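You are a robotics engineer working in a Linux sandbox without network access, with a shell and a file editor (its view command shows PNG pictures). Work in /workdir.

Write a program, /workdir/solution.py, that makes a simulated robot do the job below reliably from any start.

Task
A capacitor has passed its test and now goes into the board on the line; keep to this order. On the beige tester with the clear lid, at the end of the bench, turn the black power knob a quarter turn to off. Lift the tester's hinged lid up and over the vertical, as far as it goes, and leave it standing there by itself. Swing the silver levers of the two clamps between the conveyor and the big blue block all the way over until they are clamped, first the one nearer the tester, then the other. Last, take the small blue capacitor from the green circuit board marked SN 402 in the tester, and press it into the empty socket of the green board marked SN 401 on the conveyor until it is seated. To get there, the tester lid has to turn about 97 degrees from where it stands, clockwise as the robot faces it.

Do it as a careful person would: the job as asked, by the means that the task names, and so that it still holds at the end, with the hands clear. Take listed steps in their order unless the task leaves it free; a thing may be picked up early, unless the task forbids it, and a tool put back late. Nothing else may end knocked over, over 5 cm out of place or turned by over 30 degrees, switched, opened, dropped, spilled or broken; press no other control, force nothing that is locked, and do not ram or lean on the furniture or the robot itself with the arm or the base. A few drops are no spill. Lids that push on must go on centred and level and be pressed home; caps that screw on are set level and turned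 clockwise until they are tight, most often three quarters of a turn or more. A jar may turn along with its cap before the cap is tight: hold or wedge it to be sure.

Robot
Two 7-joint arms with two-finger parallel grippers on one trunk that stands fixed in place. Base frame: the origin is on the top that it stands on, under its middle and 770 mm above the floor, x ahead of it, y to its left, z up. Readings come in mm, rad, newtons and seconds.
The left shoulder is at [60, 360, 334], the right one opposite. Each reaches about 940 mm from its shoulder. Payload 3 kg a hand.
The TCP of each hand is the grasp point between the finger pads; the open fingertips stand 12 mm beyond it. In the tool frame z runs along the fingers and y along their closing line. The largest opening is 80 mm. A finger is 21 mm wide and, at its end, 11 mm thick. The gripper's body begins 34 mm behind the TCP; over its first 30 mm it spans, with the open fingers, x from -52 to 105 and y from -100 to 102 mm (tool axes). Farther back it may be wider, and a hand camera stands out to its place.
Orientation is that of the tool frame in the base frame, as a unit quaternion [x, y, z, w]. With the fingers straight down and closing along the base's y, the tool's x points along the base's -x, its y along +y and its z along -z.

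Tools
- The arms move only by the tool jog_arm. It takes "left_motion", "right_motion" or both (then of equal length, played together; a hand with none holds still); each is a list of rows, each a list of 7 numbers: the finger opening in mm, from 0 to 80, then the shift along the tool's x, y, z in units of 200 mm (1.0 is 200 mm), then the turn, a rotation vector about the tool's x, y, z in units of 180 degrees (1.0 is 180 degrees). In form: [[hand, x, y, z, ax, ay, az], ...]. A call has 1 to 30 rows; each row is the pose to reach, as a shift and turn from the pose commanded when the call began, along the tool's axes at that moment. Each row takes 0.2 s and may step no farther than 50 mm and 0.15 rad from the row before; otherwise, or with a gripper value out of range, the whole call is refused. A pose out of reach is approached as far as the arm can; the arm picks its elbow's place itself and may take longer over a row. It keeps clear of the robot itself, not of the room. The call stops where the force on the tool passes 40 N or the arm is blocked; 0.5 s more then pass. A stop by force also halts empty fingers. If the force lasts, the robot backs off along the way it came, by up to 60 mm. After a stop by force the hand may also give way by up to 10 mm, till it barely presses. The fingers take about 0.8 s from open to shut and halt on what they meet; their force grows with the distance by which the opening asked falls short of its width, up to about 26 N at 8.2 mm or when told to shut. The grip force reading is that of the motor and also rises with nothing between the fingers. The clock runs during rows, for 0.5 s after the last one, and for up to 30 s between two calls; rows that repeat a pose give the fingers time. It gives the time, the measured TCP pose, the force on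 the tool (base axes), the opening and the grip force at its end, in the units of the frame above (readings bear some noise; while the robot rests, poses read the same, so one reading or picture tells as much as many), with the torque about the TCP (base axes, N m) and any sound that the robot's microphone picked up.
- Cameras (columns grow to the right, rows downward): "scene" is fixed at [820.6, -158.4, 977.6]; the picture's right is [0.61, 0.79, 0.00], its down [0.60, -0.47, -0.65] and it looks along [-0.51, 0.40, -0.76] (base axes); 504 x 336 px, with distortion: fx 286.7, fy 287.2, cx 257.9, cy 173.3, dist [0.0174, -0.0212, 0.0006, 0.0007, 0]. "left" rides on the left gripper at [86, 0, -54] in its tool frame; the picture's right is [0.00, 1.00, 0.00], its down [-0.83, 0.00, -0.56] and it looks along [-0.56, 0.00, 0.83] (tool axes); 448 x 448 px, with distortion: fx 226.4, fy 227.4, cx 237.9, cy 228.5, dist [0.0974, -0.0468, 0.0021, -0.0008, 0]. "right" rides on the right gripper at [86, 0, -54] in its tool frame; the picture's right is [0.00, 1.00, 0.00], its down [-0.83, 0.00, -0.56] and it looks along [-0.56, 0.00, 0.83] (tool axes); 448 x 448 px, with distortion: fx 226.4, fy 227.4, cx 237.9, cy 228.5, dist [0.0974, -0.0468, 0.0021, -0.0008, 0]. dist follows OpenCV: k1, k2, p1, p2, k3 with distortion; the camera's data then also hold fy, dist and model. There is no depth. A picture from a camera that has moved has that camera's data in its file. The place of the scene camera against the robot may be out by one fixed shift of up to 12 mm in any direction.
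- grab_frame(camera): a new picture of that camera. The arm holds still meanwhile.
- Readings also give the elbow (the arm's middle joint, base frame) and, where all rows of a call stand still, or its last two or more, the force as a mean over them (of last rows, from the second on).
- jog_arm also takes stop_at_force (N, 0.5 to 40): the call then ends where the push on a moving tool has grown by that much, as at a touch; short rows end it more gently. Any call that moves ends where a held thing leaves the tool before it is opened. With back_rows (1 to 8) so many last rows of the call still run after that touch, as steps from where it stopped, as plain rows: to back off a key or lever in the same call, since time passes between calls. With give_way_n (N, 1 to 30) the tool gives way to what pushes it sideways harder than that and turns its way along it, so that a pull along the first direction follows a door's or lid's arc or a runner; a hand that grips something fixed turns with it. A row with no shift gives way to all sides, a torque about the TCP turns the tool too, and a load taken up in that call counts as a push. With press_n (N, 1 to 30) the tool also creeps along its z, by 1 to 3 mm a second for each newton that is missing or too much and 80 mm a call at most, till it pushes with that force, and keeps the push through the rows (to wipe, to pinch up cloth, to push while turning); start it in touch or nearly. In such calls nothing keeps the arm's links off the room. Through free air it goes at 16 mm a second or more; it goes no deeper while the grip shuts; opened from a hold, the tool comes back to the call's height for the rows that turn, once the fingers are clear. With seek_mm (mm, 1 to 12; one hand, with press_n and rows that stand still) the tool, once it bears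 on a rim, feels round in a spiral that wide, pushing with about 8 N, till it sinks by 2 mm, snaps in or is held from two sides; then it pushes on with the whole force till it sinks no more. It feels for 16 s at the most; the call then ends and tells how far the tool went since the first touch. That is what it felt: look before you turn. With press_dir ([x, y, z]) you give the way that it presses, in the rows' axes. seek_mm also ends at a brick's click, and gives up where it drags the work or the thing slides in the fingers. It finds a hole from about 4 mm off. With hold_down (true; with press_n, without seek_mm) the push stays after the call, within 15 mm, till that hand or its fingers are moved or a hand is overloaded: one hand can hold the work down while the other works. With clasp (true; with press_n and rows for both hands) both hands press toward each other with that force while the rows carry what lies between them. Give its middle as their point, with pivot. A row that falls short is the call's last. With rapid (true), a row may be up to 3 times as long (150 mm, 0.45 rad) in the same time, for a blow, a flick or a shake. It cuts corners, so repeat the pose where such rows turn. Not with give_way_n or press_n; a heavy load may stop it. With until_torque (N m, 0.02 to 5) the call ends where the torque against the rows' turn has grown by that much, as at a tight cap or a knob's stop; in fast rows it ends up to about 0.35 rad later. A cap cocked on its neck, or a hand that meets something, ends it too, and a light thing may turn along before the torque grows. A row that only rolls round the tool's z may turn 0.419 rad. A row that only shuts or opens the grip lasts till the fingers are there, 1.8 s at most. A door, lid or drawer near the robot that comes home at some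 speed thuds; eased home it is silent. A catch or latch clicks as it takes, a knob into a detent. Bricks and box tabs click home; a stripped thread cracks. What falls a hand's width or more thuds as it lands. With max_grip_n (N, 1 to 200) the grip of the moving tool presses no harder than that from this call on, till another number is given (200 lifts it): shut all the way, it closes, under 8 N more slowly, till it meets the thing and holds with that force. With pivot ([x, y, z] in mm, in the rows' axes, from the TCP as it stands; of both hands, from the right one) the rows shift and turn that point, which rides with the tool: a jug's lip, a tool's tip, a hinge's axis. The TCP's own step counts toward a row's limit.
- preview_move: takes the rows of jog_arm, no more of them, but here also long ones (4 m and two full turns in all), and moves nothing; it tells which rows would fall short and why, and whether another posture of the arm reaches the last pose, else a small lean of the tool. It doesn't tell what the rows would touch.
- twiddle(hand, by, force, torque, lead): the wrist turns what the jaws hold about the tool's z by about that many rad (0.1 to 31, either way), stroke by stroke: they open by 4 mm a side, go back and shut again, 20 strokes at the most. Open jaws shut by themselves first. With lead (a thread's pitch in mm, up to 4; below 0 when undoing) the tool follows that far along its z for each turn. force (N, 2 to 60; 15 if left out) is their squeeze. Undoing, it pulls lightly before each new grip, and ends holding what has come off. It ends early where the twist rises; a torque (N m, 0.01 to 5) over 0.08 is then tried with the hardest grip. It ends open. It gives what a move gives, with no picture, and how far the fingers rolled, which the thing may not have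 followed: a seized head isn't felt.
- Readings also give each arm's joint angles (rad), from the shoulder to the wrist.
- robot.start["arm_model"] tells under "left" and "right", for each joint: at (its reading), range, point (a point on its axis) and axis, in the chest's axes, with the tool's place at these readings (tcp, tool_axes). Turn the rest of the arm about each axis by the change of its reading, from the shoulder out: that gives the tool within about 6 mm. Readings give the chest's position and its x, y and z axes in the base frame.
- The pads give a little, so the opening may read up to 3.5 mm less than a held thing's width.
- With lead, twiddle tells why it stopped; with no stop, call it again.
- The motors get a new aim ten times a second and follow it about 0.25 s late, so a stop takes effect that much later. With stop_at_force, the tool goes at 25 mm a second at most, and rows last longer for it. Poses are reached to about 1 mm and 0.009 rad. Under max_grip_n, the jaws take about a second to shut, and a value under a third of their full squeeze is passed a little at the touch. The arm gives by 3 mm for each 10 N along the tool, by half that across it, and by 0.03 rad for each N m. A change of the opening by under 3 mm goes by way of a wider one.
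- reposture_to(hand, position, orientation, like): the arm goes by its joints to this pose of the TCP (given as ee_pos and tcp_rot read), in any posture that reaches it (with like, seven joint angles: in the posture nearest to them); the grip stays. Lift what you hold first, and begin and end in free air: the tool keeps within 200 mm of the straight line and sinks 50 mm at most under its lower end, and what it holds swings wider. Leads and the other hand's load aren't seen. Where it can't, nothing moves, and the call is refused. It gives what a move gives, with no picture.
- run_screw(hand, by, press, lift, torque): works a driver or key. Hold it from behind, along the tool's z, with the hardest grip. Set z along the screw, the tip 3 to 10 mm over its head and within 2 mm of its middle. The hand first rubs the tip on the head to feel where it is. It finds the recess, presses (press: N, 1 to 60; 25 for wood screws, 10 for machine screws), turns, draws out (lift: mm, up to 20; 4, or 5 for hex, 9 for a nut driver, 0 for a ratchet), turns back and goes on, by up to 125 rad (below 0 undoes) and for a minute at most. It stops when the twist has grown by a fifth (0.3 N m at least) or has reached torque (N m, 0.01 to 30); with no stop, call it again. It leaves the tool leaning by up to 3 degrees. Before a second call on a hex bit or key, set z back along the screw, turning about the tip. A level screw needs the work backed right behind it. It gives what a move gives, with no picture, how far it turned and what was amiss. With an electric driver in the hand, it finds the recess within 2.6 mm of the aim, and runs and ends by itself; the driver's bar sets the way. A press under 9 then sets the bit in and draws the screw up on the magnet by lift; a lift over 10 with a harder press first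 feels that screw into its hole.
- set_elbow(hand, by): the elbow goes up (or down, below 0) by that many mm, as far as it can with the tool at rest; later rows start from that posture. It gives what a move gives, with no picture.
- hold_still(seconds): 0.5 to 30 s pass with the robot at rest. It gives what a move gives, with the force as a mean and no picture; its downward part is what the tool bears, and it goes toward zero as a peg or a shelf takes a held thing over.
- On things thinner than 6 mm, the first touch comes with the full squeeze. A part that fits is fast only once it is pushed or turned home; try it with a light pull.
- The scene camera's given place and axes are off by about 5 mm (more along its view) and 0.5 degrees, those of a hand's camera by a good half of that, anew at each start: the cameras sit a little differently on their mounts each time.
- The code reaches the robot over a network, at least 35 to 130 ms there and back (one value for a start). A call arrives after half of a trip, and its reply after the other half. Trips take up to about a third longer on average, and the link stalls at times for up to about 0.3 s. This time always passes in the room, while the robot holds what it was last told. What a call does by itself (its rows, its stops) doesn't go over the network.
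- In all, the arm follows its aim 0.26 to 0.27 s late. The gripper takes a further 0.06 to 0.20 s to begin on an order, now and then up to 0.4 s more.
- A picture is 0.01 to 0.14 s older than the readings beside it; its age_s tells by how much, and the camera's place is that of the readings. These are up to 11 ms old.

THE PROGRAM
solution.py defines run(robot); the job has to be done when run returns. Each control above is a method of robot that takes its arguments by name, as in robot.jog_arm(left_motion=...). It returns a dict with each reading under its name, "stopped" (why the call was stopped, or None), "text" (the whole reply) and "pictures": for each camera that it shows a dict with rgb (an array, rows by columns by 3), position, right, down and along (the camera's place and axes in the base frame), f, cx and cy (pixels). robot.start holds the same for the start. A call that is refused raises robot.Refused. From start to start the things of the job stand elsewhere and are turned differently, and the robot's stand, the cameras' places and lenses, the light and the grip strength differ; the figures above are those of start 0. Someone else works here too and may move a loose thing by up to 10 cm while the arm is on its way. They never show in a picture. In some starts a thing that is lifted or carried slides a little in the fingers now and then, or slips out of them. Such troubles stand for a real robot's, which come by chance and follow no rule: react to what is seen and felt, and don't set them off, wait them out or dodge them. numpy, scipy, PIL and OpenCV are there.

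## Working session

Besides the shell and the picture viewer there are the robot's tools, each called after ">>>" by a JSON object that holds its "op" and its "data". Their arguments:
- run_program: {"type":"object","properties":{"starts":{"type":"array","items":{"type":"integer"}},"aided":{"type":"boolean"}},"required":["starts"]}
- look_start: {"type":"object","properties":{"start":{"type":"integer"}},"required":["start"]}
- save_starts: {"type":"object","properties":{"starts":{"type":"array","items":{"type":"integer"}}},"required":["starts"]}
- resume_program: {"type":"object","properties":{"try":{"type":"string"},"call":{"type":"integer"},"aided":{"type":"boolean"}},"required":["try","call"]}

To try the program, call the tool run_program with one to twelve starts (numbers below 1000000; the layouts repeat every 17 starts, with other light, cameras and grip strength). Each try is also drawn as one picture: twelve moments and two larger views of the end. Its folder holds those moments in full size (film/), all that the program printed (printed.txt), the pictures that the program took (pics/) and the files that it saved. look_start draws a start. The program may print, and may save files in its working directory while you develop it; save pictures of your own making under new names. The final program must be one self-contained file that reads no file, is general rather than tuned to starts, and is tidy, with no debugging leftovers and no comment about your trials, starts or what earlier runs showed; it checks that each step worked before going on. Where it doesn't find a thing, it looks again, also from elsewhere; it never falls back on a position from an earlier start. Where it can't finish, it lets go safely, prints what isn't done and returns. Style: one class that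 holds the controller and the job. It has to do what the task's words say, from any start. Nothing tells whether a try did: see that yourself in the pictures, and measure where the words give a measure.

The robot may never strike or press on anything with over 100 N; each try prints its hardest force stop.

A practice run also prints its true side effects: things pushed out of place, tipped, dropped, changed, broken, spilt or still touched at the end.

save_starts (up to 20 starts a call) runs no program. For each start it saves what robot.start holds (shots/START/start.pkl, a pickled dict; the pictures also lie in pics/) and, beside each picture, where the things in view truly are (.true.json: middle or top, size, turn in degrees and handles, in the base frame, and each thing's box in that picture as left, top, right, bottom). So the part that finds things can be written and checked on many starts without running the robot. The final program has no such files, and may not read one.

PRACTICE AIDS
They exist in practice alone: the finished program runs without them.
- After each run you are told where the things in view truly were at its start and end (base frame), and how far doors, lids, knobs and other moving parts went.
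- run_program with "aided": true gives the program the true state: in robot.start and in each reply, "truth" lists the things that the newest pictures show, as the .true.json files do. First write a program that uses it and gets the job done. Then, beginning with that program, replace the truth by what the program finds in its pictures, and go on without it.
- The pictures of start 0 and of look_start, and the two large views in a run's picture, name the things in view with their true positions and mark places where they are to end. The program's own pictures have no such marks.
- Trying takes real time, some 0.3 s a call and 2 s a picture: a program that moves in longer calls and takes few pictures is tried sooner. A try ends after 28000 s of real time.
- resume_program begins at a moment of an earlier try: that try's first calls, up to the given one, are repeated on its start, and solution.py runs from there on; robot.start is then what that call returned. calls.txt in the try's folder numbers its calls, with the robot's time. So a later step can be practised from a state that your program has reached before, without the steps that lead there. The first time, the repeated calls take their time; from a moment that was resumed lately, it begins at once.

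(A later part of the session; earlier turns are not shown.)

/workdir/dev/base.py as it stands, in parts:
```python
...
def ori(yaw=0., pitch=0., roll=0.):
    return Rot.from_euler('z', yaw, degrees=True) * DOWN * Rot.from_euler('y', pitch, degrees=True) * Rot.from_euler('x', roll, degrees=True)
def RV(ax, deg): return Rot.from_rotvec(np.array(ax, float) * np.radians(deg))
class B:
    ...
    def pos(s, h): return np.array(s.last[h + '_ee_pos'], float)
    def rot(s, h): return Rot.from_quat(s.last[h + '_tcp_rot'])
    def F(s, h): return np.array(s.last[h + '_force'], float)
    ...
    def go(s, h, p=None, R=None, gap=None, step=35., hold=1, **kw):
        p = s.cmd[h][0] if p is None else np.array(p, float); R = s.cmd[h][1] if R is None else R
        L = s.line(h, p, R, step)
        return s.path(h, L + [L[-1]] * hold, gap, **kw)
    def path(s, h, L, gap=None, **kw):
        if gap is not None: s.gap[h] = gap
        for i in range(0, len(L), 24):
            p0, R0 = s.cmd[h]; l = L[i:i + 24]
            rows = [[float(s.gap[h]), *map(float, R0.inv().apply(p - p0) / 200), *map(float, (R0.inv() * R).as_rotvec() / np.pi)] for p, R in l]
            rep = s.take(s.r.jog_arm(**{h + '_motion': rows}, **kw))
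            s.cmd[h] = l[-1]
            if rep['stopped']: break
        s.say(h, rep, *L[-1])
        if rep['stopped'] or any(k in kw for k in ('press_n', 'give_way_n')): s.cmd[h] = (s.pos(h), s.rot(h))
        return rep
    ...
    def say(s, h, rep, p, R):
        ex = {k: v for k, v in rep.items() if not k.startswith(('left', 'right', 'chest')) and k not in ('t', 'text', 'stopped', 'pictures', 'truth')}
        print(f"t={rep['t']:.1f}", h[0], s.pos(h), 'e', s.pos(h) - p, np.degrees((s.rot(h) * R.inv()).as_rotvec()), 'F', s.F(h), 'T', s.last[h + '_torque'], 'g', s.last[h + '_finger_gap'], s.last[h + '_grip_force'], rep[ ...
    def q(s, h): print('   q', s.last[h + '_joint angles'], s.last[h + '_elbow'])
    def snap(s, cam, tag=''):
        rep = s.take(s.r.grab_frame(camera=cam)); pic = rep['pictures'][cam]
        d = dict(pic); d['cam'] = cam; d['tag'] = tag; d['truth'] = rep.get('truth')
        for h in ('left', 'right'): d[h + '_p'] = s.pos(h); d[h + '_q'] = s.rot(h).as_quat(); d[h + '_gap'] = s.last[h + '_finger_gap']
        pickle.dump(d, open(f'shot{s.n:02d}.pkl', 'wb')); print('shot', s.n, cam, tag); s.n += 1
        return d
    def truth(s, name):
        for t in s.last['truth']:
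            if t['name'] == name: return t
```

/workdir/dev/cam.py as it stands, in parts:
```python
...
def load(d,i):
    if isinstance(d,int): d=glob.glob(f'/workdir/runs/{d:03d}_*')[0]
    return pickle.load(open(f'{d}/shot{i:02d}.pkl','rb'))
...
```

>>> {"op": "resume_program", "data": {"try": "003_start0", "call": 48, "aided": true}}

```text
start 0: the program crashed; ended at 89 s after 22 calls; force stops 0; side effects: left clamp is still touched; picture: runs/004_start0/film.png
truly, at the start (base frame, mm): tester power switch middle [45.0, 800.0, 70.0], turned to 90.0 degrees (shut 0.0, open 90.0); tester lid middle [200.0, 710.0, 94.0], turned to -0.0 degrees (shut 0.0, open 100.0); left swing clamp middle [664.0, 151.0, 199.0], turned to 0.0 degrees (shut 0.0, open 58.0); right swing clamp middle [664.0, 23.0, 198.0], turned to 0.0 degrees (shut 0.0, open 58.0); blue capacitor middle [60.0, 710.0, 73.0], turned -90.0 degrees; board SN 401 socket top [574.0, 74.0, 157.0], turned -90.0 degrees; circuit board middle [574.0, 74.0, 159.0], turned -90.0 degrees; board carrier middle [574.0, 74.0, 156.0], turned -90.0 degrees; circuit board middle [60.0, 710.0, 64.0], turned -90.0 degrees; test button middle [48.0, 615.0, 65.0], slid to -0.0 (shut 0.0, open 3.0)
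truly, at the end (base frame, mm): tester power switch middle [45.0, 800.0, 70.0], turned to 20.4 degrees (shut 0.0, open 90.0); tester lid middle [200.0, 710.0, 94.0], turned to -0.0 degrees (shut 0.0, open 100.0); left swing clamp middle [644.0, 137.0, 199.0], turned to 58.0 degrees (shut 0.0, open 58.0); right swing clamp middle [664.0, 23.0, 198.0], turned to 0.0 degrees (shut 0.0, open 58.0); blue capacitor middle [70.0, 712.0, 73.0], turned -86.0 degrees; board SN 401 socket top [574.0, 74.0, 157.0], turned -90.0 degrees; left clamp piston middle [618.0, 142.0, 169.0], slid to 1.6 (shut 0.0, open 4.0); right clamp piston middle [655.0, 49.0, 170.0], slid to -0.0 (shut 0.0, open 4.0); circuit board middle [574.0, 74.0, 159.0], turned -90.0 degrees; board carrier middle [574.0, 74.0, 156.0], turned -90.0 degrees; circuit board middle [70.0, 712.0, 64.0], turned -86.0 degrees; test button middle [48.0, 615.0, 65.0], slid to -0.0 (shut 0.0, open 3.0); board tester cord middle [207.0, 936.0, 10.0]
truly, parts that move: tester power switch turns from 0 (shut) to 90 (open) degrees: 90 at the start, 20.4 to 90 on the way, 20.4 at the end; tester lid turns from 0 (shut) to 100 (open) degrees: -0 at the start, -0 to -0 on the way, -0 at the end; left swing clamp turns from 0 (shut) to 58 (open) degrees: 0 at the start, 0 to 58 on the way, 58 at the end; right swing clamp turns from 0 (shut) to 58 (open) degrees: 0 at the start, 0 to 0 on the way, 0 at the end; test button slides from 0 (shut) to 3 (open) mm: -0 at the start, -0 to -0 on the way, -0 at the end; right clamp piston slides from 0 (shut) to 4 (open) mm: -0 at the start, -0 to -0 on the way, -0 at the end; right socket contact slides from 0 (shut) to 2 (open) mm: -0 at the start, -0 to -0 on the way, -0 at the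 end; left socket contact slides from 0 (shut) to 2 (open) mm: -0 at the start, -0 to -0 on the way, -0 at the end
t=67.2 r [601.2  70.2 331.2] e [1.2 0.2 1.2] [-0.1  0.1  0. ] F [0.7 0.  0.7] T [0.0, -0.01, 0.0] g 20.3 0.1  
shot 0 right 
t=69.9 r [678.  108.6 265.6] e [ 0.4 -1.6 -0.4] [-0.1  0.1  0.1] F [-0.3  0.  -0.3] T [-0.01, 0.01, -0.03] g 20.3 0.0  
shot 1 right 
t=72.7 r [677.1 109.6 216.4] e [-0.5 -0.6  0.4] [-0.1  0.1  0.1] F [-0.4 -0.1 -0.6] T [-0.03, 0.01, 0.0] g 20.3 0.1  
shot 2 right 
t=74.3 r [677.6 109.9 216.4] e [-0.  -0.3  0.4] [ 0.   0.  -0.1] F [2.8 1.9 0.4] T [0.02, -0.05, -0.09] g 6.1 26.0  
t=75.9 r [679.3 111.3 216.1] e [ 0.1 -0.1  0.1] [ 0.1 -0.   0.1] F [-0.1  0.1 -0.1] T [0.01, 0.02, -0.02] g 6.1 25.9  
t=77.7 r [681.7 113.4 216.2] e [ 0.1 -0.4  0.2] [ 0.2 -0.2  0. ] F [ 0.2 -1.8 -0.6] T [-0.02, -0.02, 0.0] g 6.1 26.4  
t=79.8 r [684.4 117.6 216.1] e [ 0.2 -0.4  0.1] [ 0.2 -0.  -0.2] F [-2.1 -0.5  0.2] T [0.0, -0.01, 0.05] g 6.1 26.0  
t=82.0 r [685.9 122.7 216.2] e [ 0.2 -0.   0.2] [ 0.   0.  -0.1] F [ 0.4 -1.7  2. ] T [-0.02, 0.01, 0.04] g 6.1 26.3  
t=83.6 r [686.4 124.8 216.2] e [0.4 0.1 0.2] [ 0.1 -0.   0.2] F [5.  1.5 1.7] T [-0.01, 0.03, -0.02] g 6.1 26.2  
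shot 3 right 
54.2
t=84.8 r [686.4 125.6 216.3] e [ 0.4 -0.4  0.3] [ 0.1  0.  -0.6] F [ 0.8 -2.6 -0.2] T [0.11, -0.15, -0.31] g 6.2 26.0  {'heard': 'click'}
shot 4 right 
56.7
t=86.2 r [686.5 126.1 216.3] e [ 0.5 -1.2  0.3] [ 0.3  0.  -1. ] F [-2.3 -5.8  1.1] T [0.13, -0.15, -0.4] g 6.6 26.1  
shot 5 right 
58.0
t=87.4 r [686.6 126.3 216.2] e [ 0.8 -2.3  0.2] [ 0.2  0.  -0.8] F [ 1.5 -6.9  1.1] T [0.21, 0.12, -0.44] g 7.7 25.9  
shot 6 right 
58.0
t=88.6 r [686.8 126.5 216.2] e [ 1.2 -3.5  0.2] [ 0.3  0.  -1. ] F [ -2.7 -11.    1.6] T [0.18, 0.02, -0.45] g 8.8 25.9  
shot 7 right 
58.0
Traceback (most recent call last):
  File "solution.py", line 67, in run
    b.path(h,[pose(2)]*3,20)
    ~~~~~~^^^^^^^^^^^^^^^^^^
  File "solution.py", line 32, in path
    rep = s.take(s.r.jog_arm(**{h + '_motion': rows}, **kw))
                 ~~~~~~~~~~~^^^^^^^^^^^^^^^^^^^^^^^^^^^^^^^
Refused: row 1 steps farther than a row can; nothing moved
```

```bash
cd /workdir; cat > dev/e4.py <<'E'
def run(robot):
    b = B(robot); h='left'
    def brd(): return [(t['centre'],t['yaw'],t['tilt']) for t in b.last['truth'] if t['name'] in('circuit board','blue capacitor') and t['centre'][1]>400]
    k = np.array(b.truth('tester power switch')['pivot']); k[2]=81
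    b.go(h, k+[0,0,150], ori(-90), 30)
    b.go(h, k+[0,0,30]); b.go(h, k, step=10, stop_at_force=6)
    b.go(h, gap=0, hold=2)
    for a in (-80,-65,-50,-35,-20,-10,-5,0,5,10,15):
        b.go(h, R=ori(a), hold=2); b.snap(h); print(a,b.truth('tester power switch')['now'],brd())
    b.go(h, R=ori(0), gap=30, hold=3)
    b.go(h, k+[0,0,130]); b.snap(h)
    H = np.array(b.truth('tester lid')['handles'][0])-[0,10,0]; P = np.array(b.truth('tester lid')['pivot'])-[0,10,0]
    b.go(h, H+[0,0,80], ori(90), 30)
    b.go(h, H, step=10, stop_at_force=6)
    b.go(h, gap=0, max_grip_n=200, hold=2)
    def pose(a): return P + RV([0,1,0],a).apply(H-P), RV([0,1,0],a*0.45)*ori(90)
    b.path(h,[pose(x) for x in np.arange(2,93,3.)])
    b.path(h,[pose(x) for x in np.arange(93,108,1.)], stop_at_force=6)
    b.go(h, gap=26, hold=3)
    b.go(h, b.pos(h)-b.rot(h).apply([0,0,60]), step=15)
    b.go(h, [300,650,380], ori(90))
    b.go(h, [100,700,330], ori(0), 80); b.snap(h)
    c=b.truth('blue capacitor'); C=np.array(c['centre']); C[2]=83; yaw=c['yaw']
    b.go(h,C+[0,0,80],ori(yaw),40); b.snap(h)
    b.go(h,C,step=10,stop_at_force=6); b.snap(h)
    b.go(h,gap=0,hold=2); b.snap(h)
    for z in (2,4,7,10,15,30):
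        b.go(h,C+[0,0,z],step=2,hold=3); b.snap(h); print(brd())
E
cat dev/base.py dev/e4.py > solution.py
```

```text
(no output)
```

>>> {"op": "run_program", "data": {"starts": [0], "aided": true}}

```text
start 0: the program ran to its end; ended at 76 s after 58 calls; force stops 1, the hardest at 40 N; side effects: cap is still touched; picture: runs/005_start0/film.png
truly, at the start (base frame, mm): tester power switch middle [45.0, 800.0, 70.0], turned to 90.0 degrees (shut 0.0, open 90.0); tester lid middle [200.0, 710.0, 94.0], turned to -0.0 degrees (shut 0.0, open 100.0); left swing clamp middle [664.0, 151.0, 199.0], turned to 0.0 degrees (shut 0.0, open 58.0); right swing clamp middle [664.0, 23.0, 198.0], turned to 0.0 degrees (shut 0.0, open 58.0); blue capacitor middle [60.0, 710.0, 73.0], turned -90.0 degrees; board SN 401 socket top [574.0, 74.0, 157.0], turned -90.0 degrees; circuit board middle [574.0, 74.0, 159.0], turned -90.0 degrees; board carrier middle [574.0, 74.0, 156.0], turned -90.0 degrees; circuit board middle [60.0, 710.0, 64.0], turned -90.0 degrees; test button middle [48.0, 615.0, 65.0], slid to -0.0 (shut 0.0, open 3.0)
truly, at the end (base frame, mm): tester power switch middle [45.0, 800.0, 70.0], turned to 0.0 degrees (shut 0.0, open 90.0); tester lid middle [326.0, 710.0, 152.0], turned to 100.0 degrees (shut 0.0, open 100.0); left swing clamp middle [664.0, 151.0, 199.0], turned to 0.0 degrees (shut 0.0, open 58.0); right swing clamp middle [664.0, 23.0, 198.0], turned to 0.0 degrees (shut 0.0, open 58.0); blue capacitor middle [75.0, 713.0, 102.0], turned -84.0 degrees; board SN 401 socket top [574.0, 74.0, 157.0], turned -90.0 degrees; circuit board middle [74.0, 712.0, 64.0], turned -84.0 degrees; circuit board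 middle [574.0, 74.0, 159.0], turned -90.0 degrees; board carrier middle [574.0, 74.0, 156.0], turned -90.0 degrees; board tester cord middle [207.0, 936.0, 10.0]; board tester plug middle [338.0, 980.0, 95.0], turned -90.0 degrees
truly, parts that move: tester power switch turns from 0 (shut) to 90 (open) degrees: 90 at the start, -0 to 90 on the way, 0 at the end; tester lid turns from 0 (shut) to 100 (open) degrees: -0 at the start, -0 to 100 on the way, 100 at the end; left swing clamp turns from 0 (shut) to 58 (open) degrees: 0 at the start, 0 to 0 on the way, 0 at the end; right swing clamp turns from 0 (shut) to 58 (open) degrees: 0 at the start, 0 to 0 on the way, 0 at the end; test button slides from 0 (shut) to 3 (open) mm: -0 at the start, -0 to -0 on the way, -0 at the end
 '1, the hardest at 40 N'}
t=50.5 l [420.2 701.9 238.2] e [0.1 0.2 1.6] [0. 0. 0.] F [-0.1  0.3 -0.2] T [0.06, 0.0, 0.0] g 25.5 0.1  {'stops so far': '1, the hardest at 40 N'}
t=52.7 l [299.8 649.1 379.1] e [-0.2 -0.9 -0.9] [ 0.1 -0.1  0.4] F [0.3 0.1 0. ] T [0.03, -0.01, -0.01] g 25.5 0.1  {'stops so far': '1, the hardest at 40 N'}
t=56.3 l [ 99.3 699.1 329.7] e [-0.7 -0.9 -0.3] [ 0.2 -0.   0. ] F [-0.5 -0.2 -0.2] T [-0.01, 0.02, 0.05] g 80.0 0.1  {'stops so far': '1, the hardest at 40 N'}
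shot 12 left 
t=59.7 l [ 73.1 711.5 162.4] e [-0.9 -0.5 -0.6] [ 0.  -0.3  0.2] F [ 0.4  0.3 -0.3] T [-0.04, -0.04, -0.01] g 40.0 0.1  {'stops so far': '1, the hardest at 40 N'}
shot 13 left 
t=63.7 l [ 74.7 710.3  82.5] e [ 0.7 -1.7 -0.5] [ 0.  -0.3  0.3] F [0.4 0.  0.3] T [-0.02, 0.03, -0.02] g 40.0 0.0  {'stops so far': '1, the hardest at 40 N'}
shot 14 left 
t=65.3 l [ 74.7 710.2  82.5] e [ 0.7 -1.8 -0.5] [ 0.  -0.3  0.3] F [-0.6 -0.5 -0.6] T [-0.01, -0.02, -0.02] g 18.5 25.6  {'stops so far': '1, the hardest at 40 N'}
shot 15 left 
t=66.8 l [ 74.9 710.1  84.5] e [ 0.9 -1.9 -0.5] [ 0.  -0.3  0.3] F [ 0.  -0.2 -0.6] T [0.02, -0.01, -0.01] g 18.5 26.5  {'stops so far': '1, the hardest at 40 N'}
shot 16 left 
[([75.0, 712.0, 75.0], -84.0, 1), ([74.0, 712.0, 64.0], -84.0, 0)]
t=68.2 l [ 74.8 710.2  87. ] e [ 0.8 -1.8  0. ] [ 0.  -0.3  0.3] F [-0.6  0.9  0.2] T [0.0, -0.02, 0.01] g 18.5 25.9  {'stops so far': '1, the hardest at 40 N'}
shot 17 left 
[([75.0, 712.0, 77.0], -84.0, 1), ([74.0, 712.0, 64.0], -84.0, 0)]
t=69.8 l [ 74.4 711.   89.3] e [ 0.4 -1.  -0.7] [ 0.  -0.3  0.3] F [-0.3 -0.5  1.1] T [0.01, 0.0, -0.01] g 18.5 26.1  {'stops so far': '1, the hardest at 40 N'}
shot 18 left 
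[([74.0, 713.0, 79.0], -84.0, 1), ([74.0, 712.0, 64.0], -84.0, 0)]
t=71.4 l [ 74.4 711.1  92.7] e [ 0.4 -0.9 -0.3] [ 0.  -0.3  0.3] F [-0.6 -0.4 -0.2] T [-0.05, -0.01, -0.02] g 18.5 26.1  {'stops so far': '1, the hardest at 40 N'}
shot 19 left 
[([74.0, 713.0, 83.0], -84.0, 1), ([74.0, 712.0, 64.0], -84.0, 0)]
t=73.2 l [ 74.5 710.9  97.7] e [ 0.5 -1.1 -0.3] [ 0.  -0.3  0.3] F [-0.1  0.4  0.2] T [-0.02, -0.03, 0.03] g 18.5 26.3  {'stops so far': '1, the hardest at 40 N'}
shot 20 left 
[([74.0, 713.0, 88.0], -84.0, 1), ([74.0, 712.0, 64.0], -84.0, 0)]
t=76.0 l [ 75.1 710.8 112. ] e [ 1.1 -1.2 -1. ] [ 0.  -0.3  0.3] F [-0.2  0.3  0.6] T [-0.01, 0.02, -0.01] g 18.5 25.9  {'stops so far': '1, the hardest at 40 N'}
shot 21 left 
[([75.0, 713.0, 102.0], -84.0, 1), ([74.0, 712.0, 64.0], -84.0, 0)]
```

```bash
cd /workdir; grep -v '^shot' runs/005_start0/printed.txt | cut -c1-200 | head -30
```

```text
t=3.6 l [ 45.1 799.1 230.7] e [ 0.1 -0.9 -0.3] [-0.   0.3 -0. ] F [-0.2  0.7 -0.5] T [0.01, -0.02, 0.03] g 30.1 0.1  
t=5.1 l [ 46.  800.3 110.5] e [ 1.   0.3 -0.5] [-0.2 -0.1 -0. ] F [-0.8  0.2 -0.2] T [0.0, -0.01, 0.0] g 30.1 0.1  
t=7.1 l [ 45.  800.7  80.3] e [ 0.   0.7 -0.7] [-0.2 -0.1 -0. ] F [ 0.7 -0.7 -0.1] T [0.0, 0.0, -0.01] g 30.1 0.1  
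t=8.7 l [ 45.1 800.7  80.4] e [ 0.1  0.7 -0.6] [-0.1 -0.1 -0. ] F [ 0.2 -0.4 -0.2] T [0.17, -0.07, -0.06] g 9.1 26.0  
t=10.8 l [ 45.1 800.6  80.5] e [ 0.1  0.6 -0.5] [-0.1 -0.1 -0.9] F [-0.4  1.9 -4.2] T [-0.03, 0.03, -0.42] g 10.3 26.0  
-80 84.0 [([62.0, 710.0, 73.0], -89.0, 0), ([62.0, 710.0, 64.0], -89.0, 0)]
t=12.4 l [ 45.1 800.3  80.6] e [ 0.1  0.3 -0.4] [-0.1 -0.1 -0.8] F [-0.1  0.7 -4. ] T [-0.02, 0.01, -0.4] g 11.0 26.1  
-65 71.5 [([64.0, 710.0, 73.0], -88.0, 0), ([64.0, 710.0, 64.0], -88.0, 0)]
t=14.0 l [ 45.1 800.2  80.7] e [ 0.1  0.2 -0.3] [-0.  -0.1 -0.5] F [-0.6  0.3 -3.8] T [0.04, 0.02, -0.39] g 10.7 25.6  
-50 55.4 [([66.0, 711.0, 73.0], -88.0, 0), ([66.0, 711.0, 64.0], -88.0, 0)]
t=15.7 l [ 45.2 800.1  80.8] e [ 0.2  0.1 -0.2] [ 0.   0.  -0.6] F [-0.4  0.  -4.1] T [0.0, -0.03, -0.41] g 10.2 25.8  
-35 39.5 [([68.0, 711.0, 73.0], -87.0, 0), ([68.0, 711.0, 64.0], -87.0, 0)]
t=17.3 l [ 45.3 800.   80.9] e [ 0.3  0.  -0.1] [ 0.   0.  -0.6] F [-0.9  1.2 -3.4] T [0.04, 0.01, -0.39] g 10.2 25.8  
-20 24.3 [([70.0, 711.0, 73.0], -86.0, 0), ([70.0, 711.0, 64.0], -86.0, 0)]
t=18.8 l [ 45.4 800.   80.9] e [ 0.4  0.  -0.1] [ 0.   0.  -0.6] F [0.1 0.2 0.1] T [0.03, -0.02, -0.39] g 10.0 25.7  
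-10 13.1 [([71.0, 712.0, 73.0], -85.0, 0), ([71.0, 712.0, 64.0], -85.0, 0)]
t=20.0 l [ 45.5 800.1  80.9] e [ 0.5  0.1 -0.1] [-0.1  0.  -0.8] F [-0.9  0.9  0.9] T [0.0, 0.0, -0.34] g 9.4 25.9  
-5 6.8 [([73.0, 712.0, 73.0], -85.0, 0), ([73.0, 712.0, 64.0], -85.0, 0)]
t=21.2 l [ 45.5 800.1  80.9] e [ 0.5  0.1 -0.1] [ 0.   0.  -0.5] F [-0.1  0.8 -0.4] T [-0.09, -0.36, -0.22] g 9.0 26.1  {'heard': 'click'}
0 0.5 [([74.0, 712.0, 73.0], -84.0, 0), ([74.0, 712.0, 64.0], -84.0, 0)]
t=22.4 l [ 45.6 800.1  81. ] e [0.6 0.1 0. ] [-0.1 -0.1 -1.1] F [ 1.   1.1 -3.5] T [0.04, 0.07, -0.68] g 10.3 25.9  
5 -0.0 [([74.0, 712.0, 73.0], -84.0, 0), ([74.0, 712.0, 64.0], -84.0, 0)]
t=23.6 l [ 45.6 800.1  81.1] e [0.6 0.1 0.1] [ 0.  -0.2 -1.5] F [ 3.2  1.4 -4. ] T [0.07, 0.01, -0.76] g 12.3 25.9  
10 -0.0 [([74.0, 712.0, 73.0], -84.0, 0), ([74.0, 712.0, 64.0], -84.0, 0)]
t=24.6 l [ 45.6 800.1  81.1] e [0.6 0.1 0.1] [-0.1 -0.4 -3.7] F [-0.2  0.3  0.5] T [-0.07, -0.03, -0.52] g 13.1 26.0 stopped in row 3 (left hand): the force on the tool passed its limit at 40 N (the r
15 -0.0 [([74.0, 712.0, 73.0], -84.0, 0), ([74.0, 712.0, 64.0], -84.0, 0)]
t=27.0 l [ 45.3 800.3  80. ] e [-0.3  0.2 -1.1] [ 0.2 -0.1  0.7] F [-0.4  0.9 -0.7] T [-0.02, 0.04, -0.01] g 30.0 0.0  {'stops so far': '1, the hardest at 40 N'}
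t=28.6 l [ 45.8 799.1 211. ] e [ 0.8 -0.9  0. ] [ 0.2 -0.1  0.7] F [0.4 0.4 0.5] T [0.0, -0.01, -0.01] g 30.0 0.0  {'stops so far': '1, the hardest at 40 N'}
t=32.2 l [151.1 700.8 216.8] e [ 1.1  0.8 -1.2] [0.2 0.2 1. ] F [-1.2 -0.7 -0.7] T [0.01, 0.02, 0.01] g 30.0 0.1  {'stops so far': '1, the hardest at 40 N'}
t=36.2 l [151.3 699.9 136.5] e [ 1.3 -0.1 -1.5] [0.2 0.2 0.8] F [ 0.2  0.1 -0.6] T [-0.01, 0.0, 0.01] g 30.0 0.1  {'stops so far': '1, the hardest at 40 N'}
```

```bash
cd /workdir; sed -i "s/'pictures', 'truth')}/'pictures', 'truth', 'stops so far') and not k.startswith('stopped in')}/; s/rep\['stopped'\] or '', ex/(rep['stopped'] or '')[:110], ex/" dev/base.py; cat > dev/e5.py <<'E'
def run(robot):
    b = B(robot); h='right'; b.gap['left']=0
    def cap(): return [(t['name'],t['centre'],t.get('yaw'),t.get('tilt'),t.get('now')) for t in b.last['truth'] if 'capac' in t['name'] or 'contact' in t['name']]
    b.go(h,[600,70,330],ori(0),20)
    for name,P in (('left swing clamp',np.array([667.,126,216])),('right swing clamp',np.array([667.,-1,214.5]))):
        def pose(a): return P+RV([0,0,1],a).apply([19,0,0]), ori(a)
        p,R=pose(-56)
        b.go(h,p+[0,0,50],R,20); b.snap(h)
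        b.go(h,p,step=10,stop_at_force=6); b.snap(h)
        b.go(h,gap=0,hold=2); b.snap(h)
        b.path(h,[pose(x) for x in np.arange(-53,-3,3)])
        b.path(h,[pose(x) for x in np.arange(-4,14,1)],until_torque=0.35)
        b.go(h,gap=20,hold=2)
        b.go(h,b.pos(h)+[0,0,60]); b.snap(h); print(b.truth(name)['now'])
    b.go(h,[600,70,330],ori(0),80); b.snap(h)
    b.go(h,[450,-300,400],ori(0),80)
    h='left'
    b.go(h,[75,710,320],ori(-90)); b.snap(h)
    b.path(h,[(np.array([60+r*np.cos(a),360+r*np.sin(a),320]),ori(-90)) for r,a in zip(np.linspace(350,588,24),np.radians(np.linspace(87,-29,24)))]); b.q(h)
    b.go(h,[574,72,260]); b.snap(h); b.snap('right'); print(cap())
    b.go(h,[574,72,195]); b.snap(h); print(cap())
    c=np.array(b.truth('blue capacitor')['centre']); d=np.array([574,74,0])-c; d[2]=0
    b.go(h,b.cmd[h][0]+d); b.snap(h); print(cap())
    p=b.cmd[h][0].copy()
    for z in (188,186,184,183,182,181,180,179,178,177,176,175,174,173,172):
        p[2]=z; r=b.go(h,p.copy(),step=3,hold=3); b.snap(h); print(cap())
        if r['stopped'] or b.F(h)[2]>28: break
    b.go(h,gap=40,hold=3); b.go(h,p+[0,0,60]); b.snap(h); print(cap())
E
cat dev/base.py dev/e5.py > solution.py; tail -2 runs/005_start0/calls.txt
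```

```text
57 76.0 s jog_arm
58 76.1 s grab_frame
```

>>> {"op": "resume_program", "data": {"try": "005_start0", "call": 57, "aided": true}}

```text
start 0: the program crashed; ended at 115 s after 29 calls; force stops 0; side effects: cap is still touched; picture: runs/006_start0/film.png
truly, at the start (base frame, mm): tester power switch middle [45.0, 800.0, 70.0], turned to 90.0 degrees (shut 0.0, open 90.0); tester lid middle [200.0, 710.0, 94.0], turned to -0.0 degrees (shut 0.0, open 100.0); left swing clamp middle [664.0, 151.0, 199.0], turned to 0.0 degrees (shut 0.0, open 58.0); right swing clamp middle [664.0, 23.0, 198.0], turned to 0.0 degrees (shut 0.0, open 58.0); blue capacitor middle [60.0, 710.0, 73.0], turned -90.0 degrees; board SN 401 socket top [574.0, 74.0, 157.0], turned -90.0 degrees; circuit board middle [574.0, 74.0, 159.0], turned -90.0 degrees; board carrier middle [574.0, 74.0, 156.0], turned -90.0 degrees; circuit board middle [60.0, 710.0, 64.0], turned -90.0 degrees; test button middle [48.0, 615.0, 65.0], slid to -0.0 (shut 0.0, open 3.0)
truly, at the end (base frame, mm): tester power switch middle [45.0, 800.0, 70.0], turned to 0.0 degrees (shut 0.0, open 90.0); tester lid middle [326.0, 710.0, 152.0], turned to 100.0 degrees (shut 0.0, open 100.0); left swing clamp middle [645.0, 137.0, 199.0], turned to 56.4 degrees (shut 0.0, open 58.0); right swing clamp middle [645.0, 10.0, 198.0], turned to 56.1 degrees (shut 0.0, open 58.0); blue capacitor middle [76.0, 713.0, 310.0], turned -90.0 degrees; board SN 401 socket top [574.0, 74.0, 157.0], turned -90.0 degrees; circuit board middle [74.0, 712.0, 64.0], turned -84.0 degrees; test button middle [48.0, 615.0, 65.0], slid to -0.0 (shut 0.0, open 3.0); board carrier middle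 [574.0, -426.0, 156.0], turned -90.0 degrees; small pin header middle [675.0, -358.0, 165.0], turned -115.0 degrees; small pin header middle [678.0, -382.0, 165.0], turned -68.0 degrees; small pin header middle [681.0, -406.0, 165.0], turned -71.0 degrees; small pin header middle [675.0, -430.0, 165.0], turned -74.0 degrees; small pin header middle [704.0, -362.0, 165.0], turned -77.0 degrees; small pin header middle [707.0, -386.0, 165.0], turned -80.0 degrees; small pin header middle [701.0, -410.0, 165.0], turned -83.0 degrees
truly, parts that move: tester power switch turns from 0 (shut) to 90 (open) degrees: 90 at the start, -0 to 90 on the way, 0 at the end; tester lid turns from 0 (shut) to 100 (open) degrees: -0 at the start, -0 to 100 on the way, 100 at the end; left swing clamp turns from 0 (shut) to 58 (open) degrees: 0 at the start, 0 to 56.4 on the way, 56.4 at the end; right swing clamp turns from 0 (shut) to 58 (open) degrees: 0 at the start, 0 to 56.1 on the way, 56.1 at the end; test button slides from 0 (shut) to 3 (open) mm: -0 at the start, -0 to -0 on the way, -0 at the end; right clamp piston slides from 0 (shut) to 4 (open) mm: -0 at the start, -0 to 1.6 on the way, 1.6 at the end; right socket contact slides from 0 (shut) to 2 (open) mm: -0 at the start, -0 to -0 on the way, -0 at the end; left clamp piston slides from 0 (shut) to 4 (open) mm: -0 at the start, -0 to 1.6 on the way, 1.6 at the end
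5 278.2] e [-1.   0.5  2.5] [ 0. -0. -0.] F [ 0.1 -0.4  0.1] T [0.02, -0.02, -0.03] g 20.1 0.0  
shot 3 right 
55.8
t=95.2 r [679.2 -16.9 264.8] e [ 1.6 -0.1  0.3] [ 0.1 -0.1  0.2] F [-0.9 -0.3  1. ] T [0.01, -0.02, 0.01] g 20.1 0.1  
shot 4 right 
t=98.1 r [677.4 -15.8 215. ] e [-0.2  1.   0.5] [0.1 0.1 0.3] F [-0.4 -0.1  0.2] T [-0.01, 0.02, -0.02] g 20.1 0.0  
shot 5 right 
t=99.7 r [677.1 -16.1 215. ] e [-0.5  0.7  0.5] [0.1 0.1 0.3] F [-1.6 -2.  -0.4] T [-0.02, -0.01, 0.01] g 6.0 26.2  
shot 6 right 
t=103.7 r [685.   -2.5 215.1] e [-0.9  0.2  0.6] [-0.3  0.1  0.3] F [-5.9 -1.6  1.2] T [-0.01, -0.1, 0.1] g 6.0 26.0  
t=105.2 r [685.1  -1.9 215.2] e [-0.4 -5.2  0.7] [  0.1  -0.1 -15.1] F [-0.3  0.7 -0.2] T [0.01, 0.01, 0.0] g 6.1 26.0 stopped in row 5 (right hand): the torque grew by the amount asked; the commanded pose is now the measured one 
t=106.5 r [685.1  -1.9 215.1] e [ 0.   0.  -0.1] [0. 0. 0.] F [-0.3 -0.2 -0.3] T [0.02, 0.0, 0.01] g 20.0 0.1  
t=107.7 r [685.3  -3.  274.8] e [ 0.2 -1.1 -0.3] [0. 0. 0.] F [-0.9  0.3  0. ] T [0.01, 0.0, 0.01] g 20.0 0.1  
shot 7 right 
55.9
t=109.5 r [599.4  70.5 327.7] e [-0.6  0.5 -2.3] [ 0.  -0.1 -0.2] F [-0.1 -0.2  0.3] T [-0.02, -0.01, 0.01] g 80.0 0.1  
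shot 8 right 
t=112.7 r [ 448.6 -298.6  402.1] e [-1.4  1.4  2.1] [ 0.1 -0.2 -0.2] F [0.3 0.6 0.4] T [-0.01, -0.01, 0.02] g 80.0 0.0  
t=114.6 l [ 76.2 708.6 318.2] e [ 1.2 -1.4 -1.8] [0.2 0.  0.3] F [ 0.4 -0.4  0.7] T [-0.03, 0.02, 0.04] g 18.5 26.6  
shot 9 left 
Traceback (most recent call last):
  File "solution.py", line 71, in run
    b.path(h,[(np.array([60+r*np.cos(a),360+r*np.sin(a),320]),ori(-90)) for r,a in zip(np.linspace(350,588,24),np.radians(np.linspace(87,-29,24)))]); b.q(h)
    ~~~~~~^^^^^^^^^^^^^^^^^^^^^^^^^^^^^^^^^^^^^^^^^^^^^^^^^^^^^^^^^^^^^^^^^^^^^^^^^^^^^^^^^^^^^^^^^^^^^^^^^^^^^^^^^^^^^^^^^^^^^^^^^^^^^^^^^^^^^^^^^^
  File "solution.py", line 32, in path
    rep = s.take(s.r.jog_arm(**{h + '_motion': rows}, **kw))
                 ~~~~~~~~~~~^^^^^^^^^^^^^^^^^^^^^^^^^^^^^^^
Refused: row 22 steps farther than a row can; nothing moved
```

```bash
cd /workdir; grep -v '^shot' runs/006_start0/printed.txt | cut -c1-230 | head -34
```

```text
t=77.3 r [600.4  69.2 329.7] e [ 0.4 -0.8 -0.3] [-0.1  0.1  0. ] F [0.1 0.3 0.3] T [0.0, 0.03, -0.03] g 20.4 0.0  
t=79.8 r [677.9 110.  265.3] e [ 0.3 -0.2 -0.7] [-0.   0.4  0.1] F [-0.2  0.2 -0.8] T [0.0, 0.01, -0.01] g 20.4 0.0  
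t=82.7 r [676.3 110.  215.8] e [-1.3 -0.2 -0.2] [-0.   0.4  0.1] F [ 0.4 -0.8  0. ] T [0.0, 0.02, 0.0] g 20.4 0.0  
t=84.3 r [677.3 110.6 215.9] e [-0.3  0.4 -0.1] [ 0.1 -0.1 -0.2] F [ 3.8  3.  -0.5] T [0.02, 0.0, -0.13] g 5.9 26.0  
t=88.3 r [685.4 124.5 215.9] e [-0.5  0.2 -0.1] [0.2 0.1 0.1] F [-3.9 -0.3  0.2] T [0.03, -0.03, -0.01] g 5.9 25.7  
t=89.9 r [685.7 125.  215.8] e [ 0.2 -5.3 -0.2] [  0.3   0.2 -14.9] F [-2.7  0.6 -0.2] T [0.09, -0.01, -0.09] g 6.0 26.6 stopped in row 5 (right hand): the torque grew by the amount asked; the commanded pose is now the measured on
t=91.2 r [685.7 125.  215.7] e [ 0.   0.  -0.1] [ 0. -0.  0.] F [-0.2 -0.4 -0.5] T [0.02, 0.0, 0.0] g 20.1 0.0  
t=92.7 r [684.7 125.5 278.2] e [-1.   0.5  2.5] [ 0. -0. -0.] F [ 0.1 -0.4  0.1] T [0.02, -0.02, -0.03] g 20.1 0.0  
55.8
t=95.2 r [679.2 -16.9 264.8] e [ 1.6 -0.1  0.3] [ 0.1 -0.1  0.2] F [-0.9 -0.3  1. ] T [0.01, -0.02, 0.01] g 20.1 0.1  
t=98.1 r [677.4 -15.8 215. ] e [-0.2  1.   0.5] [0.1 0.1 0.3] F [-0.4 -0.1  0.2] T [-0.01, 0.02, -0.02] g 20.1 0.0  
t=99.7 r [677.1 -16.1 215. ] e [-0.5  0.7  0.5] [0.1 0.1 0.3] F [-1.6 -2.  -0.4] T [-0.02, -0.01, 0.01] g 6.0 26.2  
t=103.7 r [685.   -2.5 215.1] e [-0.9  0.2  0.6] [-0.3  0.1  0.3] F [-5.9 -1.6  1.2] T [-0.01, -0.1, 0.1] g 6.0 26.0  
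t=105.2 r [685.1  -1.9 215.2] e [-0.4 -5.2  0.7] [  0.1  -0.1 -15.1] F [-0.3  0.7 -0.2] T [0.01, 0.01, 0.0] g 6.1 26.0 stopped in row 5 (right hand): the torque grew by the amount asked; the commanded pose is now the measured one 
t=106.5 r [685.1  -1.9 215.1] e [ 0.   0.  -0.1] [0. 0. 0.] F [-0.3 -0.2 -0.3] T [0.02, 0.0, 0.01] g 20.0 0.1  
t=107.7 r [685.3  -3.  274.8] e [ 0.2 -1.1 -0.3] [0. 0. 0.] F [-0.9  0.3  0. ] T [0.01, 0.0, 0.01] g 20.0 0.1  
55.9
t=109.5 r [599.4  70.5 327.7] e [-0.6  0.5 -2.3] [ 0.  -0.1 -0.2] F [-0.1 -0.2  0.3] T [-0.02, -0.01, 0.01] g 80.0 0.1  
t=112.7 r [ 448.6 -298.6  402.1] e [-1.4  1.4  2.1] [ 0.1 -0.2 -0.2] F [0.3 0.6 0.4] T [-0.01, -0.01, 0.02] g 80.0 0.0  
t=114.6 l [ 76.2 708.6 318.2] e [ 1.2 -1.4 -1.8] [0.2 0.  0.3] F [ 0.4 -0.4  0.7] T [-0.03, 0.02, 0.04] g 18.5 26.6  
Traceback (most recent call last):
  File "solution.py", line 71, in run
    b.path(h,[(np.array([60+r*np.cos(a),360+r*np.sin(a),320]),ori(-90)) for r,a in zip(np.linspace(350,588,24),np.radians(np.linspace(87,-29,24)))]); b.q(h)
    ~~~~~~^^^^^^^^^^^^^^^^^^^^^^^^^^^^^^^^^^^^^^^^^^^^^^^^^^^^^^^^^^^^^^^^^^^^^^^^^^^^^^^^^^^^^^^^^^^^^^^^^^^^^^^^^^^^^^^^^^^^^^^^^^^^^^^^^^^^^^^^^^
  File "solution.py", line 32, in path
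    rep = s.take(s.r.jog_arm(**{h + '_motion': rows}, **kw))
                 ~~~~~~~~~~~^^^^^^^^^^^^^^^^^^^^^^^^^^^^^^^
```

```bash
cd /workdir; python3 - <<'E'
s=open('dev/base.py').read()
s=s.replace("""        for i in range(0, len(L), 24):""","""        M=[]; prev=s.cmd[h]
        for p,R in L:
            rv=(prev[1].inv()*R).as_rotvec(); n=int(max(1,np.ceil(np.linalg.norm(p-prev[0])/45),np.ceil(np.linalg.norm(rv)/0.14)))
            M+=[(prev[0]+(p-prev[0])*k/n,prev[1]*Rot.from_rotvec(rv*k/n)) for k in range(1,n+1)]; prev=(p,R)
        L=M
        for i in range(0, len(L), 24):""")
open('dev/base.py','w').write(s)
s=open('dev/e5.py').read()
a=s.index("    b.go(h,[600,70,330],ori(0),20)"); e=s.index("    h='left'\n")
open('dev/e6.py','w').write(s[:a]+s[e:])
E
cat dev/base.py dev/e6.py > solution.py; tail -2 runs/006_start0/calls.txt
```

```text
84 114.6 s jog_arm
85 114.7 s grab_frame
```

>>> {"op": "resume_program", "data": {"try": "006_start0", "call": 84, "aided": true}}

```text
start 0: the program ran to its end; ended at 152 s after 44 calls; force stops 0; side effects: none; picture: runs/007_start0/film.png
truly, at the start (base frame, mm): tester power switch middle [45.0, 800.0, 70.0], turned to 90.0 degrees (shut 0.0, open 90.0); tester lid middle [200.0, 710.0, 94.0], turned to -0.0 degrees (shut 0.0, open 100.0); left swing clamp middle [664.0, 151.0, 199.0], turned to 0.0 degrees (shut 0.0, open 58.0); right swing clamp middle [664.0, 23.0, 198.0], turned to 0.0 degrees (shut 0.0, open 58.0); blue capacitor middle [60.0, 710.0, 73.0], turned -90.0 degrees; board SN 401 socket top [574.0, 74.0, 157.0], turned -90.0 degrees; circuit board middle [574.0, 74.0, 159.0], turned -90.0 degrees; board carrier middle [574.0, 74.0, 156.0], turned -90.0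 degrees; circuit board middle [60.0, 710.0, 64.0], turned -90.0 degrees; test button middle [48.0, 615.0, 65.0], slid to -0.0 (shut 0.0, open 3.0)
truly, at the end (base frame, mm): tester power switch middle [45.0, 800.0, 70.0], turned to 0.0 degrees (shut 0.0, open 90.0); tester lid middle [326.0, 710.0, 152.0], turned to 100.0 degrees (shut 0.0, open 100.0); left swing clamp middle [644.0, 137.0, 199.0], turned to 57.5 degrees (shut 0.0, open 58.0); right swing clamp middle [645.0, 10.0, 198.0], turned to 57.1 degrees (shut 0.0, open 58.0); blue capacitor middle [576.0, 73.0, 172.0], turned -91.0 degrees; board SN 401 socket top [575.0, 73.0, 157.0], turned -90.0 degrees; circuit board middle [575.0, 73.0, 159.0], turned -90.0 degrees; board carrier middle [574.0, 73.0, 156.0], turned -90.0 degrees; right clamp piston middle [618.0, 15.0, 169.0], slid to 1.6 (shut 0.0, open 4.0); left clamp piston middle [618.0, 142.0, 169.0], slid to 1.6 (shut 0.0, open 4.0); board carrier middle [574.0, -426.0, 156.0], turned -90.0 degrees; small pin header middle [675.0, -358.0, 165.0], turned -115.0 degrees; small pin header middle [678.0, -382.0, 165.0], turned -68.0 degrees; small pin header middle [681.0, -406.0, 165.0], turned -71.0 degrees; small pin header middle [675.0, -430.0, 165.0], turned -74.0 degrees; small pin header middle [704.0, -362.0, 165.0], turned -77.0 degrees
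truly, parts that move: tester power switch turns from 0 (shut) to 90 (open) degrees: 90 at the start, 0 to 90 on the way, 0 at the end; tester lid turns from 0 (shut) to 100 (open) degrees: -0 at the start, -0 to 100 on the way, 100 at the end; left swing clamp turns from 0 (shut) to 58 (open) degrees: 0 at the start, 0 to 57.5 on the way, 57.5 at the end; right swing clamp turns from 0 (shut) to 58 (open) degrees: 0 at the start, 0 to 57.1 on the way, 57.1 at the end; test button slides from 0 (shut) to 3 (open) mm: -0 at the start, -0 to -0 on the way, -0 at the end; right socket contact slides from 0 (shut) to 2 (open) mm: -0 at the start, -0 to -0 on the way, -0 at the end; right clamp piston slides from 0 (shut) to 4 (open) mm: 1.6 at the start, 1.6 to 1.6 on the way, 1.6 at the end; left clamp piston slides from 0 (shut) to 4 (open) mm: 1.6 at the start, 1.6 to 1.6 on the way, 1.6 at the end
ue capacitor', [575.0, 73.0, 175.0], -90.0, 0, None)]
t=134.2 l [575.3  68.9 182.4] e [-4.7 -0.1  0.4] [-0.1  0.1 -0.2] F [-0.6  0.1 -0.3] T [0.02, -0.01, -0.03] g 18.3 25.9  
shot 9 left 
[('blue capacitor', [575.0, 73.0, 174.0], -90.0, 0, None)]
t=135.6 l [575.2  68.8 181.8] e [-4.8 -0.2  0.8] [-0.2 -0.  -0.2] F [-0.5  1.1  0.2] T [-0.03, -0.01, 0.01] g 18.3 25.8  
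shot 10 left 
[('blue capacitor', [575.0, 73.0, 174.0], -90.0, 0, None)]
t=137.0 l [575.4  68.7 181.7] e [-4.6 -0.3  1.7] [-0.3 -0.2 -0.2] F [ 1.3 -0.3  3.1] T [-0.06, -0.03, -0.01] g 18.3 25.9  
shot 11 left 
[('blue capacitor', [575.0, 73.0, 174.0], -90.0, 0, None)]
t=138.4 l [575.5  68.6 181.6] e [-4.5 -0.4  2.6] [-0.3 -0.2 -0.2] F [-0.1  1.2  3.6] T [-0.13, -0.03, 0.0] g 18.3 26.1  
shot 12 left 
[('blue capacitor', [575.0, 73.0, 174.0], -90.0, 0, None)]
t=139.8 l [575.6  68.6 181.6] e [-4.4 -0.4  3.6] [-0.3 -0.2 -0.2] F [-0.3  0.2  4.4] T [-0.1, -0.05, -0.03] g 18.3 26.0  
shot 13 left 
[('blue capacitor', [576.0, 73.0, 174.0], -90.0, 0, None)]
t=141.2 l [575.7  68.5 181.5] e [-4.3 -0.5  4.5] [-0.4 -0.2 -0.2] F [-0.4 -0.3  8.3] T [-0.03, -0.06, 0.01] g 18.3 25.8  
shot 14 left 
[('blue capacitor', [576.0, 73.0, 173.0], -90.0, 0, None)]
t=142.7 l [575.7  68.4 181.3] e [-4.3 -0.6  5.3] [-0.3 -0.3 -0.2] F [-0.8  0.3  9. ] T [-0.06, -0.11, 0.01] g 18.3 25.6  
shot 15 left 
[('blue capacitor', [576.0, 73.0, 173.0], -90.0, 0, None)]
t=144.2 l [576.4  68.1 181.5] e [-3.6 -0.9  6.5] [-0.2 -0.4 -0.2] F [-0.1  0.8 10.6] T [-0.04, -0.09, 0.0] g 18.3 25.9  
shot 16 left 
[('blue capacitor', [576.0, 73.0, 173.0], -90.0, 0, None)]
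t=145.6 l [576.6  68.  181.5] e [-3.4 -1.   7.5] [-0.4 -0.4 -0.2] F [-0.9  0.8 10.8] T [0.0, -0.08, -0.01] g 18.3 25.8  
shot 17 left 
[('blue capacitor', [577.0, 72.0, 173.0], -90.0, 0, None)]
t=147.0 l [577.   68.1 181.4] e [-3.  -0.9  8.4] [-0.3 -0.5 -0.2] F [-1.7  0.1 13.7] T [-0.01, -0.09, 0.0] g 18.3 26.4  
shot 18 left 
[('blue capacitor', [577.0, 72.0, 173.0], -90.0, 0, None)]
t=148.4 l [577.2  68.1 181.3] e [-2.8 -0.9  9.3] [-0.4 -0.6 -0.2] F [-1.1 -0.2 14.9] T [0.04, -0.15, 0.0] g 18.3 26.1  
shot 19 left 
[('blue capacitor', [577.0, 72.0, 173.0], -90.0, 0, None)]
t=151.0 l [577.1  68.1 181.5] e [-2.9 -0.9  9.5] [-0.4 -0.6 -0.2] F [ 0.7 -0.3 -0.2] T [0.0, -0.01, 0.0] g 39.8 0.0  
t=152.2 l [575.4  69.1 233.1] e [-4.6  0.1  1.1] [ 0.1  0.1 -0.2] F [0.1 0.3 0. ] T [0.03, 0.01, 0.0] g 39.8 0.0  
shot 20 left 
[('blue capacitor', [576.0, 73.0, 172.0], -91.0, 10, None)]
```

```bash
cd /workdir; grep -v '^shot' runs/007_start0/printed.txt | cut -c1-200 | sed 's/ socket contact//g; s/None, None, //g' | head -22
```

```text
t=115.4 l [ 74.3 710.8 321.2] e [-0.7  0.8  1.2] [-0.1  0.1 -0.2] F [ 0.5  0.2 -0.7] T [0.0, 0.01, 0.04] g 18.3 26.0  
t=123.2 l [569.2  71.8 320.9] e [-5.1 -3.1  0.9] [-0.1  0.1 -0.2] F [-0.2 -0.1 -0.1] T [-0.01, 0.02, -0.02] g 18.3 26.0  
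   q [0.763, 0.126, -0.258, 1.944, 0.038, 1.075, -1.086] [162.5, 292.1, 635.0]
t=124.4 l [570.1  71.5 261. ] e [-3.9 -0.5  1. ] [-0.2 -0.  -0.2] F [-0.1  0.5 -0.3] T [0.0, 0.01, -0.01] g 18.3 26.0  
[('blue capacitor', [570.0, 76.0, 253.0], -90.0, 0, None), ('right', [574.0, 48.0, 159.0], -0.0)]
t=125.6 l [568.3  72.6 195.7] e [-5.7  0.6  0.7] [-0.2 -0.  -0.3] F [0.3 0.1 0.5] T [0.0, 0.02, -0.03] g 18.3 25.8  
[('blue capacitor', [568.0, 77.0, 188.0], -90.0, 0, None)]
t=126.7 l [574.8  68.9 195.6] e [-5.2 -0.1  0.6] [-0.1  0.1 -0.2] F [-0.2 -0.1 -0.3] T [0.01, -0.01, -0.02] g 18.3 25.8  
[('blue capacitor', [575.0, 73.0, 188.0], -90.0, 0, None)]
t=128.5 l [575.4  68.7 188.6] e [-4.6 -0.3  0.6] [-0.1  0.1 -0.2] F [ 0.1 -0.6 -0.4] T [0.02, 0.04, -0.01] g 18.3 26.3  
[('blue capacitor', [575.0, 73.0, 181.0], -90.0, 0, None)]
t=129.9 l [574.8  69.  187.3] e [-5.2  0.   1.3] [-0.1  0.1 -0.2] F [ 0.2 -0.1 -0.2] T [0.02, -0.02, 0.02] g 18.3 26.4  
[('blue capacitor', [575.0, 73.0, 179.0], -90.0, 0, None)]
t=131.3 l [574.8  68.9 184.7] e [-5.2 -0.1  0.7] [-0.1  0.1 -0.2] F [ 0.7  0.5 -0.7] T [-0.01, 0.02, 0.0] g 18.3 26.0  {'heard': 'click'}
[('blue capacitor', [575.0, 73.0, 177.0], -90.0, 0, None)]
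t=132.8 l [575.1  69.  183.6] e [-4.9  0.   0.6] [-0.1  0.1 -0.2] F [ 0.2  0.2 -1. ] T [0.01, -0.01, 0.02] g 18.3 25.7  
[('blue capacitor', [575.0, 73.0, 175.0], -90.0, 0, None)]
t=134.2 l [575.3  68.9 182.4] e [-4.7 -0.1  0.4] [-0.1  0.1 -0.2] F [-0.6  0.1 -0.3] T [0.02, -0.01, -0.03] g 18.3 25.9  
[('blue capacitor', [575.0, 73.0, 174.0], -90.0, 0, None)]
t=135.6 l [575.2  68.8 181.8] e [-4.8 -0.2  0.8] [-0.2 -0.  -0.2] F [-0.5  1.1  0.2] T [-0.03, -0.01, 0.01] g 18.3 25.8  
[('blue capacitor', [575.0, 73.0, 174.0], -90.0, 0, None)]
t=137.0 l [575.4  68.7 181.7] e [-4.6 -0.3  1.7] [-0.3 -0.2 -0.2] F [ 1.3 -0.3  3.1] T [-0.06, -0.03, -0.01] g 18.3 25.9  
```

```bash
cd /workdir; cat > t.py <<'E'
import sys; sys.path.insert(0,'dev')
from cam import *
ims=[cv2.resize(load(r,i)['rgb'][150:448,90:390,::-1],None,fx=1.5,fy=1.5,interpolation=cv2.INTER_CUBIC) for r,i in((5,14),(5,21),(7,4),(7,11),(7,19),(7,20))]
cv2.imwrite('v/s.png',np.vstack([np.hstack(ims[:3]),np.hstack(ims[3:])]))
for i in (4,11,19,20): print([t for t in load(7,i)['truth'] if 'capac' in t['name']])
E
python3 t.py
```

```text
[{'name': 'blue capacitor', 'centre': [575.0, 73.0, 188.0], 'size': [50.0, 19.0, 22.0], 'yaw': -90.0, 'tilt': 0, 'foot_top_z': [176.0, 199.0]}]
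[{'name': 'blue capacitor', 'centre': [575.0, 73.0, 174.0], 'size': [50.0, 19.0, 22.0], 'yaw': -90.0, 'tilt': 0, 'foot_top_z': [163.0, 185.0]}]
[{'name': 'blue capacitor', 'centre': [577.0, 72.0, 173.0], 'size': [50.0, 19.0, 22.0], 'yaw': -90.0, 'tilt': 0, 'foot_top_z': [162.0, 184.0]}]
[{'name': 'blue capacitor', 'centre': [576.0, 73.0, 172.0], 'size': [50.0, 19.0, 22.0], 'yaw': -91.0, 'tilt': 10, 'foot_top_z': [160.0, 185.0]}]
```

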